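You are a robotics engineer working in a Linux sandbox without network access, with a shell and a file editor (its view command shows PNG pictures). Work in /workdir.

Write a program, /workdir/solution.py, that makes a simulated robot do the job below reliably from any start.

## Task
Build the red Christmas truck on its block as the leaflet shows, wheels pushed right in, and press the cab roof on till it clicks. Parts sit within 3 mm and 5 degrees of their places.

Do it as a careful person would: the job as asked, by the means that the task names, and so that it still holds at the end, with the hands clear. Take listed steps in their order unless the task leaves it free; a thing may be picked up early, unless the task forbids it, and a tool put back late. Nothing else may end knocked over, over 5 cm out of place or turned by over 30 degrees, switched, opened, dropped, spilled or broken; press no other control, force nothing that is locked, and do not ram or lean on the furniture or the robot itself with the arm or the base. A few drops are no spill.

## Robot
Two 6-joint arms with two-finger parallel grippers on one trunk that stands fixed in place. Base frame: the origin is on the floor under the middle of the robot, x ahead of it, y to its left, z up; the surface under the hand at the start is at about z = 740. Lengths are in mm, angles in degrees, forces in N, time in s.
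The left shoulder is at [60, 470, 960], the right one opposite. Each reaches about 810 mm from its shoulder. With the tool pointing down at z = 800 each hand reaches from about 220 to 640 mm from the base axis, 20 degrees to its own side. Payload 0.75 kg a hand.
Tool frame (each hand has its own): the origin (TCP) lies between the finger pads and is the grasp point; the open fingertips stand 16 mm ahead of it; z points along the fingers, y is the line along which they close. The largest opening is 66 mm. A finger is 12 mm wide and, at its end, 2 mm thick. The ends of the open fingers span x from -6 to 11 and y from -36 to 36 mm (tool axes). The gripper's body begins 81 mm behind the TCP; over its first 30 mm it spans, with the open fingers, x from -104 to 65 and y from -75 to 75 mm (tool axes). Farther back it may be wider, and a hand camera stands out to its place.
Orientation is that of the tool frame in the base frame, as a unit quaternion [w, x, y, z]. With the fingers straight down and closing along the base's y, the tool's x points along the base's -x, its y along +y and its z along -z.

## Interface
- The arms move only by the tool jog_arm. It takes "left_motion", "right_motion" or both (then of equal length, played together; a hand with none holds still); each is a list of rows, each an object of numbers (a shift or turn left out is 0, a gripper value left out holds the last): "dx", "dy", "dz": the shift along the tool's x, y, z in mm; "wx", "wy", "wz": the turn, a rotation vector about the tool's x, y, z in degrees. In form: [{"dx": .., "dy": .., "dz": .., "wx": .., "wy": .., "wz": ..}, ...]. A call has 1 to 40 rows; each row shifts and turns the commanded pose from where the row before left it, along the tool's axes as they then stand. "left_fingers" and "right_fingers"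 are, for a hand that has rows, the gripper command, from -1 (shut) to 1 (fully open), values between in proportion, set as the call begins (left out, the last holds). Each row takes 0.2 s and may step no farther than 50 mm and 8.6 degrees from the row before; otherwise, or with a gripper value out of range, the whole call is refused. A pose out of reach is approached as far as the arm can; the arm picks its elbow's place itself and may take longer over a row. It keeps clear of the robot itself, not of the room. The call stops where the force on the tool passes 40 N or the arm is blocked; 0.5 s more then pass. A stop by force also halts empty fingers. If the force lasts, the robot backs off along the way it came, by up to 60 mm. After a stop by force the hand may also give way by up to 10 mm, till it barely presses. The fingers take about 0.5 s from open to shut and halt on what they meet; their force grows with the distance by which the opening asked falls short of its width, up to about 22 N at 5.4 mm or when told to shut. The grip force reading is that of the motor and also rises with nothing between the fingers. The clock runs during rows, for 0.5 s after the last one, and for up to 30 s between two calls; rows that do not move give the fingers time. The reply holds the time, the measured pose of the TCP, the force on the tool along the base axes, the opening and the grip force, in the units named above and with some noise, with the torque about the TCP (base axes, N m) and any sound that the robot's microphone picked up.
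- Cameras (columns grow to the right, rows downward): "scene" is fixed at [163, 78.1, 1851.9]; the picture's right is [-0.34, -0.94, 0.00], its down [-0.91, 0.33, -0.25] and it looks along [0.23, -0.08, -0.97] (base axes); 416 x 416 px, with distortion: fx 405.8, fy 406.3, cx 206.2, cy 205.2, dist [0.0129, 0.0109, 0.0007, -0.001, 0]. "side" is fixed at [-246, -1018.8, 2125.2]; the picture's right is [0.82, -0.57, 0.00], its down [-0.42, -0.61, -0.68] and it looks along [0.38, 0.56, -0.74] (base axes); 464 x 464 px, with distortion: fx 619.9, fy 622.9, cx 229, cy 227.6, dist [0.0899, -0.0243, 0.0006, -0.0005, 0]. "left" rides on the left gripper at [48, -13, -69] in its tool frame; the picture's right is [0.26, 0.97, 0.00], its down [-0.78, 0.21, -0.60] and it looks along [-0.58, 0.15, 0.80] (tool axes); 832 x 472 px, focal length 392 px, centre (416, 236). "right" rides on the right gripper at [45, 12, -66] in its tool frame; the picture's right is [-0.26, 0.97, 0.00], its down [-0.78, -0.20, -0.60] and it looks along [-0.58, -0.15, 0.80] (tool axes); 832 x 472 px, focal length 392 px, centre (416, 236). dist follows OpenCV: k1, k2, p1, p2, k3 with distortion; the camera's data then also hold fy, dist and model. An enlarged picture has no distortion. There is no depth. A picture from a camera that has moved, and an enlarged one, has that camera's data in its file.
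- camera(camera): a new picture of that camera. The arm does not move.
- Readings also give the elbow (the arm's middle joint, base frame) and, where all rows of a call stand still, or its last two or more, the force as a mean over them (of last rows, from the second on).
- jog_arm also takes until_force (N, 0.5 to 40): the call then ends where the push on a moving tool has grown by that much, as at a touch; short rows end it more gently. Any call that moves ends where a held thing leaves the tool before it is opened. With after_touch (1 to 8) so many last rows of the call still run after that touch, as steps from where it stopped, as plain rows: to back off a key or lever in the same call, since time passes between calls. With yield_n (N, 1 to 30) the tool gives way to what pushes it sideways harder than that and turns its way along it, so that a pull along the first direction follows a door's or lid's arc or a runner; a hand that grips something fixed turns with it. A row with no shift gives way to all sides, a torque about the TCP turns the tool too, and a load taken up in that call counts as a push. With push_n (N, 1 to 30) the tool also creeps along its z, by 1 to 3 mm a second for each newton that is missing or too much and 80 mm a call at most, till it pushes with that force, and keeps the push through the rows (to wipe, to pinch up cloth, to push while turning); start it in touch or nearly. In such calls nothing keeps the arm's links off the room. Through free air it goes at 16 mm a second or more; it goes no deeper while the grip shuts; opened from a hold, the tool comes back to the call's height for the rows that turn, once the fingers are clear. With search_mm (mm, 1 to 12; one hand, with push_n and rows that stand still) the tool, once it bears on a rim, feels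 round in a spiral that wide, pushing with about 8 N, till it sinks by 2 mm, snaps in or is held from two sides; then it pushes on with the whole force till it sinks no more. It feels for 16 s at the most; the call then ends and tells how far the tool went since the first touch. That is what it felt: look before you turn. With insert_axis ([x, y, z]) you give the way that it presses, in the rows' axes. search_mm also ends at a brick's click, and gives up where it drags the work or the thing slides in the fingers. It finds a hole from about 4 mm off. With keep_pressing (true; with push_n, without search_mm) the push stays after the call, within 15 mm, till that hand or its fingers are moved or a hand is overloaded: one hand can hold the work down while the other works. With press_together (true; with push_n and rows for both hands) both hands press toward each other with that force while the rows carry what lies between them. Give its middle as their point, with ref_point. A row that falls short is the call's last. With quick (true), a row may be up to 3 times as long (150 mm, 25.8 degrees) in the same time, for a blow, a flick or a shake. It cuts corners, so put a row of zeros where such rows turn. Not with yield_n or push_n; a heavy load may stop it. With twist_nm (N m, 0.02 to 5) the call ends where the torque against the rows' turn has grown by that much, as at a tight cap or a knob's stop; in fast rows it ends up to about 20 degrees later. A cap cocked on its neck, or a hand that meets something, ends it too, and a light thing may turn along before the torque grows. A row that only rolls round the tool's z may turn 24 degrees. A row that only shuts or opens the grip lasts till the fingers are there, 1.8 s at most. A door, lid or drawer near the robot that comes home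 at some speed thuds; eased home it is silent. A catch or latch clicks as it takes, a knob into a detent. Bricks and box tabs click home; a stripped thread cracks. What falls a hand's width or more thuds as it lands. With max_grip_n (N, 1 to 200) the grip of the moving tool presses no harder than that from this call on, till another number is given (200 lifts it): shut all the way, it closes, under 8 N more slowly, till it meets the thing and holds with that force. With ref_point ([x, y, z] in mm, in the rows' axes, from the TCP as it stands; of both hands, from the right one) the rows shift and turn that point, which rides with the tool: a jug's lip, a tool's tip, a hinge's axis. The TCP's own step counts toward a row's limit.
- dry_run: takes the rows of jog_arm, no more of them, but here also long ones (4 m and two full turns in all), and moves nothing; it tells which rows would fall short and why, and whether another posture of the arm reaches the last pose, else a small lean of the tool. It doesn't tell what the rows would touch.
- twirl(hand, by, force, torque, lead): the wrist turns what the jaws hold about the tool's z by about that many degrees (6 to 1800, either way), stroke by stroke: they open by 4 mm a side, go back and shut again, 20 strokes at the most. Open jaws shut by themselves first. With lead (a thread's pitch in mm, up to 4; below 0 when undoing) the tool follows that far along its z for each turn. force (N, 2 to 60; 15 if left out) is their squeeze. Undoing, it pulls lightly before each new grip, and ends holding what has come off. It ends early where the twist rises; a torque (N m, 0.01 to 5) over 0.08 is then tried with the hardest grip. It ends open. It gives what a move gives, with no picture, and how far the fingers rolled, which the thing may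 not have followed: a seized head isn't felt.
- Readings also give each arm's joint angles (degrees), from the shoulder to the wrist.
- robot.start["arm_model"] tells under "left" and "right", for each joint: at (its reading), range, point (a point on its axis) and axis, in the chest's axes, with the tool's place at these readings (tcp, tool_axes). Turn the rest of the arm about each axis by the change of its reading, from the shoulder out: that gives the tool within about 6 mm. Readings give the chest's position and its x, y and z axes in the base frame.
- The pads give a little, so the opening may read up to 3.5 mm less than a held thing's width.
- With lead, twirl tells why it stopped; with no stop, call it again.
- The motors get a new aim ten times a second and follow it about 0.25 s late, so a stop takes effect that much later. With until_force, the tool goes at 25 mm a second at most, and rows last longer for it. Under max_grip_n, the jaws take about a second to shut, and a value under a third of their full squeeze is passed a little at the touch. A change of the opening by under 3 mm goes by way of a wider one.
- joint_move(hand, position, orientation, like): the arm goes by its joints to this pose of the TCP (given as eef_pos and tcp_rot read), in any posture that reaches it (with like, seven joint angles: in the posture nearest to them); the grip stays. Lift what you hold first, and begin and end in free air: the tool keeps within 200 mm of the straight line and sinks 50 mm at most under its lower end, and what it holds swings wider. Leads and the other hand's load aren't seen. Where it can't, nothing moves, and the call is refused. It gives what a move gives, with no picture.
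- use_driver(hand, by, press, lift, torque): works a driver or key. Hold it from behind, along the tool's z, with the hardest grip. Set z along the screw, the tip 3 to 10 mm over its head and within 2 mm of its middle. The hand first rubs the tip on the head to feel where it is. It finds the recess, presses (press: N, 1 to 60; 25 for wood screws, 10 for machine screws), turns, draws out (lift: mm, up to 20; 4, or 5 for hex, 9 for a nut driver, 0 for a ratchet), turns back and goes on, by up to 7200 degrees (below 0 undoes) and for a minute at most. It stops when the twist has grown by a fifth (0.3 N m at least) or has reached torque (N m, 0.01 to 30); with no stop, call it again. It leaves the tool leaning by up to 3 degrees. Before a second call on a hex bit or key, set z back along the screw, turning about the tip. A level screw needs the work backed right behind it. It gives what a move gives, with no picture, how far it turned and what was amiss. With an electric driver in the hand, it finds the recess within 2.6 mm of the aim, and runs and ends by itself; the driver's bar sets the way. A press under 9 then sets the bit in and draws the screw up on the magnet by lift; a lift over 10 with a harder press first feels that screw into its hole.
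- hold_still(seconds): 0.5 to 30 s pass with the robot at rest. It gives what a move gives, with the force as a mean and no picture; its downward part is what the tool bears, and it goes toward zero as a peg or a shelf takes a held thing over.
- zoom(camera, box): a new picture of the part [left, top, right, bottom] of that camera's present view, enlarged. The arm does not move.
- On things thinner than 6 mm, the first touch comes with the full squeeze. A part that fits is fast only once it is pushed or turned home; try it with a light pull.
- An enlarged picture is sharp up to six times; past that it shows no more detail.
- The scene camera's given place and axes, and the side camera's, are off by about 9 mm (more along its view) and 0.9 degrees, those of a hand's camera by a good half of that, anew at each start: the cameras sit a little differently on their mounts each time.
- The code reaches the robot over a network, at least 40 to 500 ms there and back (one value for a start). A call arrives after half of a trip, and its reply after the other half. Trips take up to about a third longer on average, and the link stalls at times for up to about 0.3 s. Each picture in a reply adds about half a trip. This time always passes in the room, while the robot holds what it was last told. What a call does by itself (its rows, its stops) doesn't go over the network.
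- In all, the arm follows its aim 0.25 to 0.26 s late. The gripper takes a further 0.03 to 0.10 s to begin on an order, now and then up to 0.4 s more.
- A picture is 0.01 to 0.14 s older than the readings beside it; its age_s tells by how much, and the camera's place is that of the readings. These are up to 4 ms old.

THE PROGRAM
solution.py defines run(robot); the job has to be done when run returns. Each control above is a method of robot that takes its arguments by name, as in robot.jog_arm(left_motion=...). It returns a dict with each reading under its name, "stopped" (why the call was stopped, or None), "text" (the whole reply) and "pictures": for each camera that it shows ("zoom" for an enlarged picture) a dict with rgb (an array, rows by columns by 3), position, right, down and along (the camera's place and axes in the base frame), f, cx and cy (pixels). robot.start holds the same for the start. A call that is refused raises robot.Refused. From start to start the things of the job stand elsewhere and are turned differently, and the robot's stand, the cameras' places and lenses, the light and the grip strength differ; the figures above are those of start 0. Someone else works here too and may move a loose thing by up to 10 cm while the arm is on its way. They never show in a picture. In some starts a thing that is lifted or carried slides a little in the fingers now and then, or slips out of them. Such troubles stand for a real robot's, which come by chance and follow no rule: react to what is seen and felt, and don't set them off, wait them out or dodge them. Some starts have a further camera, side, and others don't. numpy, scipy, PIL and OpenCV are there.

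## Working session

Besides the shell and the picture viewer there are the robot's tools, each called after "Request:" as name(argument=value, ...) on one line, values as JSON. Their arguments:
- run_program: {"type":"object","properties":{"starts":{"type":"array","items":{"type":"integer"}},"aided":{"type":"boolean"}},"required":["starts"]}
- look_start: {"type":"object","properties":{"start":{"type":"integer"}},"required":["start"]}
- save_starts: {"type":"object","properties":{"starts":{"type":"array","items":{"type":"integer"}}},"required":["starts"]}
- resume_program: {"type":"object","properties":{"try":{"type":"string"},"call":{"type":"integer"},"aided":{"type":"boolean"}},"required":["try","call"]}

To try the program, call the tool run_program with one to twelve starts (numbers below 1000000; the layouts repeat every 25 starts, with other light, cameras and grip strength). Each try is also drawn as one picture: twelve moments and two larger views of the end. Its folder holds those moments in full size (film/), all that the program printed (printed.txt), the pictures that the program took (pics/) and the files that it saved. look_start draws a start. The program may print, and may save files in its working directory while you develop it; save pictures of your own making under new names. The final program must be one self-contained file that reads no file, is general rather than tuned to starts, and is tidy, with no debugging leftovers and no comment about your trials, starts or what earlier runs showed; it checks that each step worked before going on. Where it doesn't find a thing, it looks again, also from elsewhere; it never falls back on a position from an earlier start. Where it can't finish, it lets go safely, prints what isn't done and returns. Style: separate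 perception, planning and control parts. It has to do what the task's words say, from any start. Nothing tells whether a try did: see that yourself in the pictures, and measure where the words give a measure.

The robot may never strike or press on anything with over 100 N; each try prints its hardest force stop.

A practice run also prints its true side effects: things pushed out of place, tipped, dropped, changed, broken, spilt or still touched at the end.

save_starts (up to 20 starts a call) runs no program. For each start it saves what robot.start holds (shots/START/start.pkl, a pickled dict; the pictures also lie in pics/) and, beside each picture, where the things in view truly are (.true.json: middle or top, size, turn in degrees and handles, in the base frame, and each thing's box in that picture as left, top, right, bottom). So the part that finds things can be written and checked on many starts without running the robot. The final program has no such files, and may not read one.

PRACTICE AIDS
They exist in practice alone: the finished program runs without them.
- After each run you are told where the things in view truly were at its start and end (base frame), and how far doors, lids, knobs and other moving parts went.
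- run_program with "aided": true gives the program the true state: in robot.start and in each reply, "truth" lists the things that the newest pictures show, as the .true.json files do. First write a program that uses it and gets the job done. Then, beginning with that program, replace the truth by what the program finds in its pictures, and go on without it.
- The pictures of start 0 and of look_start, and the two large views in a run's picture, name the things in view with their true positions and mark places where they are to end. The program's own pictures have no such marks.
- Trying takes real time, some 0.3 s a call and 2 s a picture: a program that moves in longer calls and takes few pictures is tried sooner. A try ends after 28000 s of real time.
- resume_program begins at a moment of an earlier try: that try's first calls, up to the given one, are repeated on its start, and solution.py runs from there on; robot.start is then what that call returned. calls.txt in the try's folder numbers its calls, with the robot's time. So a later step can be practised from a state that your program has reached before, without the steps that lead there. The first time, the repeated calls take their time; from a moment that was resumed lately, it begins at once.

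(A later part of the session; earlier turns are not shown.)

```bash
cd /workdir && wc -l src/*.py && cat src/65_skills.py
```

```text
   236 src/10_geometry.py
   196 src/20_solids.py
   109 src/25_kit.py
    33 src/26_bench.py
   177 src/28_kinds.py
   275 src/30_vision.py
   238 src/35_world.py
   120 src/42_eyes.py
   427 src/50_planning.py
   357 src/55_survey.py
   233 src/60_control.py
   288 src/65_skills.py
   246 src/70_job.py
  2935 total


class Worker:
    """What one arm can do, guided by its camera: take, put down, fit and press."""

    TRIALS = ((0, 0), (0, 0), (1, 0), (-1, 0), (0, 1), (0, -1), (2, 0), (-2, 0), (0, 2), (0, -2))
    TIP = PAD + 3 * Z

    def __init__(self, robot, world, eyes, hand):
        self.world, self.eyes, self.hand = world, eyes, hand
        self.arm, self.planner = Arm(robot, world, hand), Planner(hand)
        self.partner, self.is_parked, self.is_helping = None, False, False

    def relief(self, *but):
        return Relief([body for body in self.world.things if body not in (*but, self.hand.held)])

    def _relief_with_partner(self):
        """The other arm is given a wide berth."""
        others = [] if self.partner.is_parked else self.partner.hand.bodies
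        return Relief([body for body in self.world.things if body is not self.hand.held]
                      + [Body(body.name, body.shape, pose((x, y, 20)) @ body.pose)
                         for body in others for x in (-15, 15) for y in (-15, 15)])

    def _travel(self, goal, opening=None):
        """Goes to a pose by a clear way. The fingers don't open till they have room."""
        hand, relief = self.hand, self._relief_with_partner()
        for _ in range(3):
            widest = max(hand.opening, opening or 0)
            route = self.planner.route(relief, self.arm.postures(goal), widest)
            roomy = np.argmax(self.planner.room(relief, hand.model.forward(route), widest) >= 8)
            if roomy and widest > hand.opening + 1:
                self.arm.travel(route[:roomy + 1])
                route = route[roomy:]
            self.arm.travel(route, opening)
            if self.arm.miss() < Arm.FAR_OFF:
                return
        raise Mishap(f"the {hand.side} arm fell short of its goal")

    def go(self, goal, opening=None):
        self.partner.park()
        self.is_parked = False
        self._travel(goal, opening)

    def park(self):
        """Waits beside the bench, out of the way and out of the scene camera's view."""
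        if not self.is_parked:
            sign = self.hand.sign
            self._travel(pose(self.hand.model.shoulder + (270, 150 * sign, 40), rot(29 * sign * Z) @ rot(180 * Y)))
            self.is_parked, self.is_helping = True, False

    def aim(self, target, wish):
        """Points the camera at a spot from about this direction. Tells whether the arm could."""
        if not self.is_helping:
            self.partner.park()
        hand, relief = self.hand, self._relief_with_partner()
        eye, sight = hand.camera.local[:3, 3], hand.camera.local[:3, :3] @ unit((0, -0.2, 1))
        for distance in VIEW_DISTANCE + 25 * self.is_helping + np.array([0, 30, 60, 90]):
            goal = self.planner.pointing(relief, eye + distance * sight, target, sight, wish, WIDEST)
            if goal is not None and self.planner.room(relief, [goal], WIDEST, hand.held)[0] >= 12:
                self.is_parked = False
                self._travel(goal, None if hand.held else WIDEST)
                return True
        return False

    def view(self, target, wish, subject):
        """Looks at a spot. Tells whether the subject showed."""
        return self.aim(target, wish) and self.eyes.look(self.hand, subject)

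    def watch(self, shift=0.4, lean=1.0):
        """Measures how the held part sits, with the other hand's camera first if it is near.

        Tells whether it showed.
        """
        part, seen = self.hand.held, False
        if self.hand.opening < 2:
            raise Mishap(f"the {part.name} has slipped out of the fingers")
        part.loosen_in_grip(shift, lean)
        for worker in (self.partner, self):
            if not worker.is_parked:
                seen |= self.eyes.look(worker.hand, None if seen else part)
        return seen

    def lend_an_eye(self, part):
        """Comes to look at the part in the other hand, whose own camera may see it only edge-on."""
        screens, used = self.world.things + self.partner.hand.bodies, []
        part.loosen_in_grip(1, 3)
        for _ in range(2):
            used.append(clearest_sight(part, screens, self.hand.model.shoulder, used))
            self.is_helping = True
            seen = self.view(part.middle, used[-1], part)
            self.is_helping = not self.is_parked
            if seen:
                return True
        return False

    def pick(self, part, carry):
        hand, arm = self.hand, self.arm
        grip, opening = carry.pick_grip, min(carry.width + PICK_PLAY, WIDEST)
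        planned = part.pose @ grip
        way = self.planner.way_out(self.relief(part), planned, opening, part)
        self.go(pose(STAND_OFF * way) @ planned, opening)
        for distance, step in ((18, 10), (0, 6)):
            part.loosen(0.7, 0.5, 0.5, 0.7)
            if not self.eyes.look(hand, part):
                self.world.forget(part)
                raise Mishap(f"the {part.name} is no longer where it was")
            moved, turned = gap(planned, part.pose @ grip)
            if moved > 6 or turned > 7:
                raise Mishap(f"the {part.name} lies otherwise than it seemed")
            arm.line(pose(distance * way) @ part.pose @ grip, step, free=distance > 0, exact=True)
        part.failed_grips.append(grip)
        part.loosen(2, 1, 3, 4)
        if 1.2 < arm.miss() < 8:
            arm.line(part.pose @ grip, free=False, exact=True)
        if arm.miss() > 5:
            raise Mishap(f"the fingers met something on the way to the {part.name}")
        arm.grip()
        if not max(2, carry.width - 6) < hand.opening < carry.width + 6:
            raise Mishap(f"the fingers missed the {part.name}")
        rise = 30 * Z
        for seat in self.world.seats:
            if seat.kind is part.kind and seat.holds(part.pose):
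                self.world.jostle_truck()
                rise = -seat.way * (seat.depth + 6)
        part.attach(hand.tool)
        part.settle_in_grip(carry.square_grip)
        hand.held = part
        arm.line(pose(rise) @ hand.tool.pose, 6)
        self.watch(1.5, 6)
        part.failed_grips.pop()

    def let_go(self, part, play=RELEASE_PLAY):
        hand = self.hand
        opening = min(hand.opening + play, WIDEST)
        hand.held = None
        self.arm.set_fingers(opening)
        way = self.planner.way_out(self.relief(part), hand.tool.pose, opening, part)
        self.arm.line(pose(STAND_OFF * way) @ hand.tool.pose, 8)

    def put_down(self, wish=None):
        """Sets the held part down on the board, in the wished pose if the grip allows it."""
        part, relief = self.hand.held, self.relief()
        goal = None if wish is None else self.planner.best_goal(relief, [(wish, 0)])
        for rests in (part.kind.rests, [(part.pose[2, :3], 0)]):
            if goal is None:
                goal = self.planner.best_goal(relief, rest_poses(part.kind, relief, rests))
        if goal is None:
            raise Mishap(f"there is no way to put the {part.name} down")
        self.go(pose(20 * Z) @ goal @ inv(part.local))
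        self.watch()
        self.arm.line(pose(5 * Z) @ goal @ inv(part.local), 6)
        self.arm.creep(pose(-0.7 * Z) @ goal @ inv(part.local))
        part.attach(None)
        self.let_go(part, PICK_PLAY)
        part.loosen(1.5, 1, 2, 2)
        if not self.eyes.look(self.hand, part):
            self.world.forget(part)

    def fit(self, seat):
        """Brings the held part over its seat, lines it up by sight and slides it in."""
        hand, arm, world, part = self.hand, self.arm, self.world, self.hand.held
        relief = self.relief()
        entry = self.planner.best_goal(relief, entries(seat))
        if entry is None:
            raise Mishap(f"the {part.name} is held so that it won't go in")
        inside = seat.depth - seat.misfit(entry)[0]
        entry = inv(seat.pose) @ entry
        across = [X, np.cross(seat.way, X)]

        def tool_at(depth, aside=(0, 0)):
            shift = (depth - inside) * seat.way + np.dot(aside, across)
            return pose(shift) @ seat.pose @ entry @ inv(part.local)

        hover, is_near = 2.5 if seat.kind is WHEEL else 4, False
        arm.heard_click = self.partner.arm.heard_click = False
        for trial, aside in enumerate(self.TRIALS):
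            if world.chassis.doubt > (2.5 if is_near else 1.5):
                self.view(world.chassis.middle, -Z, world.chassis)
                is_near = False
            needs_eye, seen = seat.kind in (GRILLE, TAILGATE, RAIL, TREE), True
            if not is_near:
                self.go(pose(self.planner.way_in(relief, tool_at(-hover), 55 * needs_eye)) @ tool_at(-hover))
                seen = self.watch()
            if self.partner.is_parked and (trial > 1 or needs_eye or not seen):
                seen |= self.partner.lend_an_eye(part)
            if not seen:
                raise Mishap(f"the {part.name} isn't seen in the fingers")
            if not is_near:
                arm.line(pose(self.planner.way_in(relief, tool_at(-hover))) @ tool_at(-hover), exact=True)
                arm.creep(tool_at(-hover, aside), lag=6)
                is_near = True
            self.watch(0.2, 0.5)
            arm.land(tool_at(-hover, aside), seat.way, apply(part.local, part.kind.guides))
            if self._slide_in(tool_at(0, aside), seat, seat.depth if part.kind in PRESS_FORCES else inside):
                world.jostle_truck()
                self.watch(0.8, 2)
                proud, beside, _ = seat.misfit(part.pose)
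                if proud < seat.depth - 3 and beside < 4:
                    break
            else:
                world.jostle_truck(0.4)
                part.loosen_in_grip(0.4, 1)
            proud = seat.misfit(part.pose)[0]
            arm.line(pose(-seat.way * max(seat.depth + hover - proud, hover)) @ hand.tool.pose, 5)
        else:
            raise Mishap(f"the {part.name} won't go into its place")
        if part.kind in PRESS_FORCES:
            arm.push(PRESS_FORCES[part.kind] * seat.way, part.local[:3, 3])
        else:
            arm.relax()
        self.partner.park()
        world.seat_part(seat, part)
        self.let_go(part)
        world.jostle_truck()
        seat.expect_sliding()

    def _slide_in(self, mouth, seat, wanted):
        """Feels for the seat with the held part, and slides it in so deep. Tells whether it entered."""
        foot = self.hand.held.local[:3, 3]
        for probe in (4, 6.5):
            self.arm.creep(pose(probe * seat.way) @ mouth, lag=8, exact=True)
            if (apply(self.hand.tool.pose, foot) - apply(mouth, foot)) @ seat.way > 2.8:
                if wanted + 1.5 > probe:
                    self.arm.creep(pose((wanted + 1.5) * seat.way) @ mouth, exact=True)
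                return True
        return False

    def _touch(self, point, way, beyond):
        """Sets the tips of the shut fingers against a point. Returns the pose from which they came."""
        start = self.planner.pointing(self.relief(), self.TIP, point - 7 * way, Z, unit(way - 1.3 * Z), 0)
        if start is None:
            raise Mishap("there is no room for the fingertips")
        self.go(pose(15 * Z - 5 * way) @ start, 0)
        self.eyes.look(self.hand)
        self.arm.line(start, 6, exact=True)
        self.arm.creep(pose((7 + beyond) * way) @ start)
        return start

    def press(self, seat):
        """Presses a part home with the tips of the shut fingers."""
        part = seat.part
        start = self._touch(apply(part.pose, part.kind.button), seat.way, 2 + seat.misfit(part.pose)[0])
        self.arm.push(PRESS_FORCES.get(part.kind, 5) * seat.way, self.TIP)
        self.arm.line(start, 4)
        self.world.jostle_truck()
        seat.expect_sliding()

    def hold_board(self):
        """Takes hold of the board by one of the wheel chocks on this arm's side."""
        hand, opening = self.hand, CHOCK_WIDTH + PICK_PLAY
        tools, _, costs = map(np.array, zip(*pinches(CHOCKS * (1, hand.sign, 1), X, CHOCK_WIDTH,
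                                                     (-20, -10, 0, 10, 20), SKEWS)))
        best = self.planner.best_of(self._relief_with_partner(), tools, opening, costs)
        if best is None:
            raise Mishap("there is no room to take hold of the board")
        self.is_parked, self.is_helping = False, not self.partner.is_parked
        for height in (50, 20):
            self._travel(pose(height * Z) @ tools[best], opening)
            self.eyes.look(hand)
        self.arm.line(pose(10 * Z) @ tools[best], 4, exact=True)
        self.arm.line(tools[best], 4, free=False, exact=True)
        self.arm.grip()
        if abs(hand.opening - CHOCK_WIDTH) > 3.5:
            raise Mishap("the fingers missed the board's chock")

    def release_board(self):
        self.arm.relax()
        self.arm.set_fingers(CHOCK_WIDTH + PICK_PLAY)
        self.arm.line(pose(30 * Z) @ self.hand.tool.pose, 8)

    def recover(self):
        """After a mishap: puts down what is still held, or else opens and backs away."""
        hand = self.hand
        if self.is_parked or self.is_helping:
            return self.park()
        self.world.jostle_truck()
        for _ in range(3):
            if hand.held and hand.opening > 2:
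                try:
                    self.arm.line(pose(8 * Z) @ hand.tool.pose)
                    self.watch(1.5, 6)
                    return self.put_down()
                except Mishap as mishap:
                    print(f"Then {mishap}.")
        if hand.held:
            self.world.forget(hand.held)
            hand.held = None
        self.arm.set_fingers(min(hand.opening + PICK_PLAY, WIDEST))
```

```bash
cd /workdir && cat src/60_control.py src/70_job.py
```

```text
# ======================================================================================
# Control
# ======================================================================================

class Mishap(Exception):
    """A step went wrong; the message tells how."""


def sag_and_friction(chain, joints):
    """By how much each joint's command must lead it to bear the arm, and how much more to move it."""
    waist, shoulder, elbow = joints[:3] * RAD
    tool = chain.forward(joints)
    outward = tool[:2, 2] @ (np.cos(waist), np.sin(waist))
    on_elbow = 3.38 * np.sin(shoulder + elbow) + 0.75 * outward
    on_shoulder = 5.85 * np.sin(shoulder) + on_elbow
    on_wrist = chain.axes(joints)[1][3:] @ np.cross(tool[:3, 2], Z)
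    return (np.r_[0, -0.166 * on_shoulder, -0.14 * on_elbow, on_wrist * (0.58, 0.15, 0)],
            np.array([0.1, 0.2 + 0.08 * abs(on_shoulder), 0.24, 0.03, 0.03, 0.06]))


class Arm:
    """Moves one hand so that its soft joints end up where they are wanted."""

    FAR_OFF = 9
    ROW, STILL = ("dx", "dy", "dz", "wx", "wy", "wz"), {"dx": 0.0}
    GIVE = 1 / np.array([43, 265, 227, 78, 90, 10.4]) / RAD

    def __init__(self, robot, world, hand):
        self.robot, self.world, self.hand = robot, world, hand
        self.reply = robot.start
        self.aim, self.aim_is_known = None, False
        self.extra_lead, self.trim = np.zeros((2, 6)), np.zeros(6)
        self.wanted, self.sense = hand.joints, np.zeros(6)
        self.heard_click = False

    def _give(self, joints, force, point=(0, 0, 0)):
        """The lead of each joint with which a point of the tool exerts this force."""
        force = force @ self.hand.model.forward(joints)[:3, :3]
        jacobian = self.hand.chain.jacobian(joints)
        return self.GIVE * (force @ jacobian[:3] / RAD + np.cross(point, force) @ jacobian[3:]) / 1000

    def _lead(self, joints, sense):
        sag, friction = sag_and_friction(self.hand.chain, joints)
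        if self.hand.held:
            load = self._give(joints, WEIGHTS.get(self.hand.held.kind, 0.2) * Z)
            sag, friction = sag + load, friction + np.abs(load) * (0, 0.55, 0.2, 0, 0, 0)
        falling, rising = self.extra_lead
        return sag + sense * friction + (rising + falling) / 2 + sense * (rising - falling) / 2

    def take(self, reply):
        self.reply = reply
        for hand in self.world.hands:
            hand.take(reply)
        self.heard_click |= bool(re.search(r"heard:.*(snap|click)", reply["text"]))
        if reply["stopped"]:
            self.aim_is_known, self.wanted = False, self.hand.joints
            raise Mishap(f"the {self.hand.side} arm was stopped: {reply['stopped']}")

    def _anchor(self):
        """Rows are relative, so the robot's commanded pose is first set to a known one."""
        hand = self.hand
        self.aim = hand.chain.forward(hand.joints + self._lead(hand.joints, 0))
        quaternion = np.roll(Rotation.from_matrix(self.aim[:3, :3]).as_quat(), 1)
        try:
            reply = self.robot.joint_move(hand=hand.side, position=self.aim[:3, 3].tolist(),
                                          orientation=quaternion.tolist(),
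                                          like=list(self.reply[f"{hand.side}_joint angles"]))
            self.aim_is_known = not reply["stopped"]
        except self.robot.Refused:
            pass

    def _rows(self, commands):
        for target in self.hand.chain.forward(np.array(commands)):
            distance, turning = gap(self.aim, target)
            for left in range(int(max(distance / 46, turning / 8.3)) + 1, 0, -1):
                twist = twist_between(self.aim, target) / left
                twist = np.r_[twist[:3].round(1), twist[3:].round(2)]
                self.aim = twisted(self.aim, twist)
                yield dict(zip(self.ROW, twist.tolist()))

    def _jog(self, rows, opening=None, **options):
        side = self.hand.side
        if opening is not None:
            options[f"{side}_fingers"] = float(np.clip(2 * opening / WIDEST - 1, -1, 1))
        for first in range(0, len(rows), 40):
            self.take(self.robot.jog_arm(**{f"{side}_motion": rows[first:first + 40]}, **options))

    def rows_through(self, postures, exact=False, start=None):
        """The rows that run through these joint readings, one to a row.

        The first row takes up the friction and the last one lets some of it go. The robot ignores
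        what is left of an aim below a millimetre, so an exact move shakes the roll all along,
        which makes it work each aim out afresh.
        """
        if not self.aim_is_known:
            self._anchor()
        postures = np.vstack([self.hand.joints if start is None else start, postures])
        senses = np.clip(np.diff(postures, axis=0) / 0.01, -1, 1)
        self.wanted, self.sense = postures[-1], senses[-1]
        commands = [joints + self._lead(joints, sense) for joints, sense in zip(postures, [senses[0], *senses])]
        commands += commands[-1:] * (round(np.interp(self.wanted[2], (25, 50), (9, 3))) if exact else 1)
        commands += [self.wanted + self._lead(self.wanted, (0.7, 0.5, 0.7, 1, 1, 1) * self.sense)]
        commands = np.array(commands) + self.trim
        if exact:
            commands[:-1, 5] += 1.3 * (-1) ** np.arange(len(commands) - 1)
        return list(self._rows(commands))

    def follow(self, postures, opening=None, free=True, exact=False, start=None):
        """Runs through these joint readings. A free move refines the leads."""
        if free:
            self.trim = np.zeros(6)
        self._jog(self.rows_through(postures, exact, start), opening)
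        if free and self.miss() > self.FAR_OFF:
            self.aim_is_known = False
        elif free and exact:
            miss = np.clip(self.wanted - self.hand.joints, -0.4, 0.4)
            share = (0.3 + 0.15 * np.outer((-1, 1), self.sense)) * np.abs(self.sense)
            self.extra_lead = np.clip(self.extra_lead + share * miss, -0.6, 0.6)

    def miss(self):
        return gap(self.hand.model.forward(self.wanted), self.hand.tool.pose)[0]

    def travel(self, route, opening=None):
        """Follows a planned route at a brisk pace that eases off at both ends."""
        fine = np.vstack([np.linspace(a, b, int(np.abs(b - a).max()) + 2)
                          for a, b in zip(route, route[1:])])
        tools = self.hand.chain.forward(fine)
        twists = twist_between(tools[:-1], tools[1:])
        run = np.r_[0, np.cumsum(np.maximum(norm(twists[:, :3], axis=1) / 34, norm(twists[:, 3:], axis=1) / 7))]
        pace = np.ones(int(run[-1]) + 3)
        pace[[0, -1]] = 0.4
        marks = np.cumsum(pace) * run[-1] / pace.sum()
        self.follow(np.stack([np.interp(marks, run, column) for column in fine.T], 1), opening)

    def postures(self, tools):
        if np.ndim(tools) == 3:
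            return np.array([self.postures(tool) for tool in tools])
        joints, spare = self.hand.model.inverse(tools, ease=True)
        if spare < -1:
            raise Mishap(f"the {self.hand.side} arm can't reach")
        return joints

    def line(self, goal, step=10, opening=None, free=True, exact=False):
        """Moves the tool straight to a pose."""
        here = self.hand.tool.pose
        distance, turning = gap(here, goal)
        count = int(max(distance / step, turning / (0.5 * step))) + 1
        self.follow(self.postures([blend(here, goal, (k + 1) / count) for k in range(count)]),
                    opening, free, exact)

    def land(self, goal, way, points):
        """Brings these points of the tool in line with their goals, as seen along `way`.

        Short run-ups set the joints' friction; the wrist, which has none, trims what is left.
        """
        hand = self.hand
        joints, back = self.postures([goal, pose(-3 * way) @ goal])
        least = (0.15, 0.15, 0.15, 0.3, 0.3, 0.5)
        run_up = np.where(joints > back, 1, -1) * np.maximum(np.abs(joints - back), least)
        self.wanted = joints

        def miss():
            offset = apply(hand.tool.pose, points) - apply(goal, points)
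            return offset - np.outer(offset @ way, way)

        for _ in range(3):
            self.follow([joints - run_up, joints - 1.2 * run_up, joints - run_up / 2, joints], exact=True)
            if norm(miss(), axis=1).max() < 1.2 and abs(self.lag(way)) < 1.5:
                break
        for _ in range(2):
            if norm(miss(), axis=1).max() > 0.3:
                nudged = hand.model.forward(hand.joints + 0.1 * np.eye(6)[3:])
                slopes = (apply_all(nudged, points) - apply(hand.tool.pose, points)) / 0.1
                slopes = (slopes - 0.7 * (slopes @ way)[..., None] * way).reshape(3, -1)
                self.trim[3:] -= np.linalg.solve(slopes @ slopes.T + 0.6 * np.eye(3), slopes @ miss().ravel())
                self.follow([joints], free=False, exact=True, start=joints - 0.006 * np.sign(run_up))

    def lag(self, way):
        return (self.hand.model.forward(self.wanted) - self.hand.tool.pose)[:3, 3] @ way

    def creep(self, goal, lag=4, exact=False):
        """Goes on to a pose in short stages. Tells whether it got there without being held up."""
        start = self.hand.model.forward(self.wanted)
        distance = gap(start, goal)[0]
        stages = int(distance / 10) + 1
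        rows = int(distance / stages / (1.1 if exact else 2.5)) + 1
        for shares in np.linspace(0, 1, rows * stages + 1)[1:].reshape(stages, rows):
            self.follow(self.postures([blend(start, goal, share) for share in shares]),
                        free=False, exact=exact, start=self.wanted)
            if self.lag(unit(goal[:3, 3] - start[:3, 3])) > lag:
                return False
        return True

    def push(self, force, point):
        """Leans on what a point of the tool touches, through the give of the joints, and eases off."""
        joints = self.hand.joints
        lead = self._give(joints, force, point)
        self.follow([joints + share * lead for share in (0.4, 0.8, 1)], free=False)
        self.relax()

    def bearing(self, tool, force):
        """The posture to ask for, so that the pads exert this force at this pose."""
        joints = self.postures(tool)
        return joints + self._give(joints, force, PAD)

    def relax(self):
        self.follow([self.hand.joints], free=False)

    def set_fingers(self, opening, rows=2, **options):
        self._jog([self.STILL] * rows, opening, **options)

    def grip(self):
        self.set_fingers(0, max_grip_n=8)
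        self.set_fingers(0, 1, max_grip_n=200)


def drag(arms, shift, force):
    """Both arms slide what they hold between them, each with about this force, in one even move."""
    count = int(np.clip(norm(shift) / 2.5, 4, 28))
    run = np.r_[0, 0, 0, (1 - np.cos(np.linspace(0.3, np.pi, count))) / 2, 1, 1, 1]
    effort = np.r_[0.3, 0.6, np.ones(count + 2), 0.5, 0]
    motions = {f"{arm.hand.side}_motion": arm.rows_through(
        [arm.bearing(pose(far * shift) @ arm.hand.tool.pose, hard * force) for far, hard in zip(run, effort)])
        for arm in arms}
    longest = max(map(len, motions.values()))
    reply = arms[0].robot.jog_arm(**{name: rows + [Arm.STILL] * (longest - len(rows))
                                     for name, rows in motions.items()})
    try:
        arms[0].take(reply)
    finally:
        arms[1].take(reply)


# ======================================================================================
# The job
# ======================================================================================

class Job:
    """Fills the seats in the order of the leaflet, and checks each by sight before going on."""

    STEPS_PER_SEAT = 14
    EASY_REACH, DRAG_FORCE = 360, 5

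    def __init__(self, robot):
        self.robot = robot
        self.world = World(robot.start)
        self.eyes = Eyes(robot, self.world)
        self.surveyor = Surveyor(robot, self.world)
        self.workers = left, right = [Worker(robot, self.world, self.eyes, hand) for hand in self.world.hands]
        left.partner, right.partner = right, left
        self.planners = [left.planner, right.planner]
        self.draws = 0

    def get_ready(self):
        """Finds the board and the parts, and from the hands' first pictures where the hands truly are."""
        world, start = self.world, self.robot.start
        world.place_robot(pose(-500 * X - BOARD_HEIGHT * Z))
        self.park()
        if not self.surveyor.find_board():
            raise Mishap("the board isn't found")
        for worker in self.workers:
            hand = worker.hand
            hand.take(start)
            self.eyes.find_mount(hand, start["pictures"][hand.side])
            self.eyes.look(hand, reply=start)
            hand.take(worker.arm.reply)

    @property
    def helper_first(self):
        return sorted(self.workers, key=lambda worker: not worker.is_helping)

    def park(self):
        for worker in self.helper_first:
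            worker.park()

    def survey(self):
        self.park()
        self.surveyor.survey()

    def worker_near(self, spot):
        return min(self.workers, key=lambda worker: norm(worker.hand.model.shoulder - spot))

    def inspect(self, part):
        """Takes a close look at a part whose pose is in doubt."""
        worker, views = self.worker_near(part.middle), []
        part.is_doubtful = False
        for _ in range(2):
            used = [unit(part.middle - view.camera.pose[:3, 3]) for view in views]
            if worker.aim(part.middle, clearest_sight(part, self.world.things, worker.hand.model.shoulder, used)):
                self.eyes.look(worker.hand)
                views.append(self.eyes.last_view)
        if views and not reconsider(self.world, part, views):
            self.world.forget(part)

    def locate(self, kind):
        """Makes sure of the loose parts of a kind. What the scene camera misses, the hands look for."""
        world = self.world
        if world.needs_survey:
            self.survey()
        for spot in [None] + [(x, y, 70) for y in (130, 330, -130, -330) for x in (-100, 130)]:
            if spot and self.worker_near(spot).aim(spot, -Z):
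                self.eyes.look(self.worker_near(spot).hand)
                Finder(world, self.eyes.last_view).find(kind)
            for part in world.loose:
                if part.kind is kind and part.is_doubtful:
                    self.inspect(part)
            if any(part.kind is kind for part in world.loose):
                return

    def worker_for(self, seat):
        """The arm at work, unless the other one is much nearer to this seat."""
        return min(self.workers, key=lambda worker: 120 * worker.is_parked + norm(
            worker.hand.model.shoulder - seat.pose[:3, 3] * (1, 5 if seat.kind is WHEEL else 1, 1)))

    def sight(self, seat, subject):
        """Looks at a seat, from a second side if need be. Tells whether the subject showed."""
        worker = self.worker_for(seat)
        target = apply(seat.pose, seat.kind.shape.middle)
        inward = unit(-target * (1, 6 if seat.kind is WHEEL else 2, 0))
        if seat.kind is TREE or seat.rejections:
            inward = 2 * unit((target - worker.hand.model.shoulder) * (1, 1, 0))
        return any(worker.view(target, unit(slant * inward - Z), subject) for slant in (0.5, 0.1))

    def check(self, seat):
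        """Judges a seated part; presses it if it stands proud, and disowns it if it sits wrong."""
        part, worker = seat.part, self.worker_for(seat)
        if not self.sight(seat, part):
            self.world.forget(part)
            raise Mishap(f"the {seat.name} isn't seen in its place")
        proud, beside, turned = seat.misfit(part.pose)
        is_tight = part.kind in PRESS_FORCES
        is_home = proud < (0.9 if is_tight else 1.7) + 0.3 * seat.presses
        if part.kind is ROOF and seat.presses < 2:
            seat.has_clicked |= any(worker.arm.heard_click for worker in self.workers)
            is_home = seat.has_clicked and proud < 2
        is_snug = is_home and beside < 2.2 and turned < 3.5
        if not is_snug and part.kind.button and seat.presses < 3 and seat.holds(part.pose):
            seat.presses += 1
            worker.press(seat)
        elif proud < 2.7 and beside < 2.8 and turned < 4.6:
            seat.is_done = True
        else:
            seat.rejections += 1
            self.world.unseat(part)
            raise Mishap(f"the {seat.name} doesn't sit right")

    def take(self, part, carry, seat=None):
        """Picks a part up, after a look at the truck if the arm or the seat needs one."""
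        world = self.world
        worker = self.workers[world.hands.index(carry.hand)]
        if len(carry.hand.model.sightings) < 2 or (seat and world.chassis.doubt > 0.6):
            worker.view((seat or world.chassis).pose[:3, 3] * (1, 0, 1), -Z, world.chassis)
        worker.pick(part, carry)
        return worker

    def move_something(self, seat):
        """Makes the next carry towards filling a seat."""
        world = self.world
        if seat.kind is CAB:
            self.bring_tail_within_reach()
        self.locate(seat.kind)
        candidates = [part for part in world.loose if part.kind is seat.kind]
        for part in candidates:
            if seat.holds(part.pose) and seat.rejections < 2:
                return world.seat_part(seat, part)
        step = next_carry(self.planners, world, seat)
        if step is None:
            world.needs_survey = True
            for part in candidates:
                part.is_doubtful = True
            raise Mishap(f"no {seat.kind.name} can be brought to its place")
        part, carry, is_last = step
        if part.is_doubtful:
            self.inspect(part)
        elif is_last:
            seat.rejections = 0
            self.take(part, carry, seat).fit(seat)
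        else:
            part.times_aside += 1
            self.take(part, carry).put_down(carry.goal)

    def slide_board(self, shift):
        """Slides the board over the table with both hands."""
        world = self.world
        self.park()
        try:
            for worker in self.workers:
                worker.hold_board()
            before = np.mean([hand.tool.pose[:3, 3] for hand in world.hands], 0)
            try:
                drag([worker.arm for worker in self.workers], shift, self.DRAG_FORCE * unit(shift) - Z)
            finally:
                after = np.mean([hand.tool.pose[:3, 3] for hand in world.hands], 0)
                world.shift_bench(pose((before - after) * (1, 1, 0)))
                world.needs_survey = True
        finally:
            for worker in self.workers:
                if not worker.is_parked:
                    worker.release_board()
        self.survey()

    def clear_board_ends(self):
        """Moves the parts that would fall off the board or be pushed by it when it is drawn nearer."""
        world, (length, width, _) = self.world, self.world.board.shape.high
        for part in world.loose:
            x, y, _ = part.middle
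            is_on_top = apply(part.pose, part.shape.corners)[:, 2].min() > -4
            if (x < -length and abs(y) < width + part.shape.radius) or (x > length - 20 and is_on_top):
                for carry in plan_aside(self.planners, world.things, part, [np.zeros(3)])[1][:part.times_aside < 2]:
                    part.times_aside += 1
                    self.take(part, carry).put_down(carry.goal)

    def bring_tail_within_reach(self):
        """Over the cab the arms don't reach far, so a distant board is drawn nearer for a while."""
        if self.world.needs_survey:
            self.survey()
        while self.draws < 4:
            excess = -np.mean([hand.model.shoulder[0] for hand in self.world.hands]) - self.EASY_REACH
            if excess < 25:
                return
            self.clear_board_ends()
            self.draws += 1
            self.slide_board(-excess * X)

    def put_board_back(self):
        if self.world.needs_survey:
            self.survey()
        way_back = self.world.bench.pose[:3, 3] * (1, 1, 0)
        if norm(way_back) > 15:
            self.slide_board(way_back)

    def attempt(self, step, subject):
        """Runs a step, and clears up if it goes wrong. Tells whether it went well."""
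        try:
            step()
            return True
        except (Mishap, self.robot.Refused) as mishap:
            print(f"At {subject}: {mishap}.")
            self.recover()
            return False

    def fill(self, seat):
        for _ in range(self.STEPS_PER_SEAT):
            step = self.check if seat.part else self.move_something
            self.attempt(lambda: step(seat), f"the {seat.name}")
            if seat.is_done:
                return True
        return False

    def check_again(self):
        """Later work may have loosened what was fitted earlier."""
        for seat in sorted(self.world.seats, key=lambda seat: seat.pose[1, 3] > 20):
            if seat.kind is not CAB:
                seat.is_done, seat.presses = False, 0
                self.fill(seat)

    def recover(self):
        for worker in self.helper_first:
            try:
                worker.recover()
            except Mishap as mishap:
                print(f"Then {mishap}.")

    def build(self):
        seats = self.world.seats
        if any(self.attempt(self.get_ready, "the start") for _ in range(3)):
            if all(self.fill(seat) for seat in seats):
                self.check_again()
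            for _ in range(3):
                self.attempt(self.put_board_back, "the board")
            any(self.attempt(self.park, "the end") for _ in range(3))
        missing = [seat.name for seat in seats if not seat.is_done]
        print(f"Not done: {', '.join(missing)}." if missing else "The truck is built.")


def run(robot):
    Job(robot).build()
```

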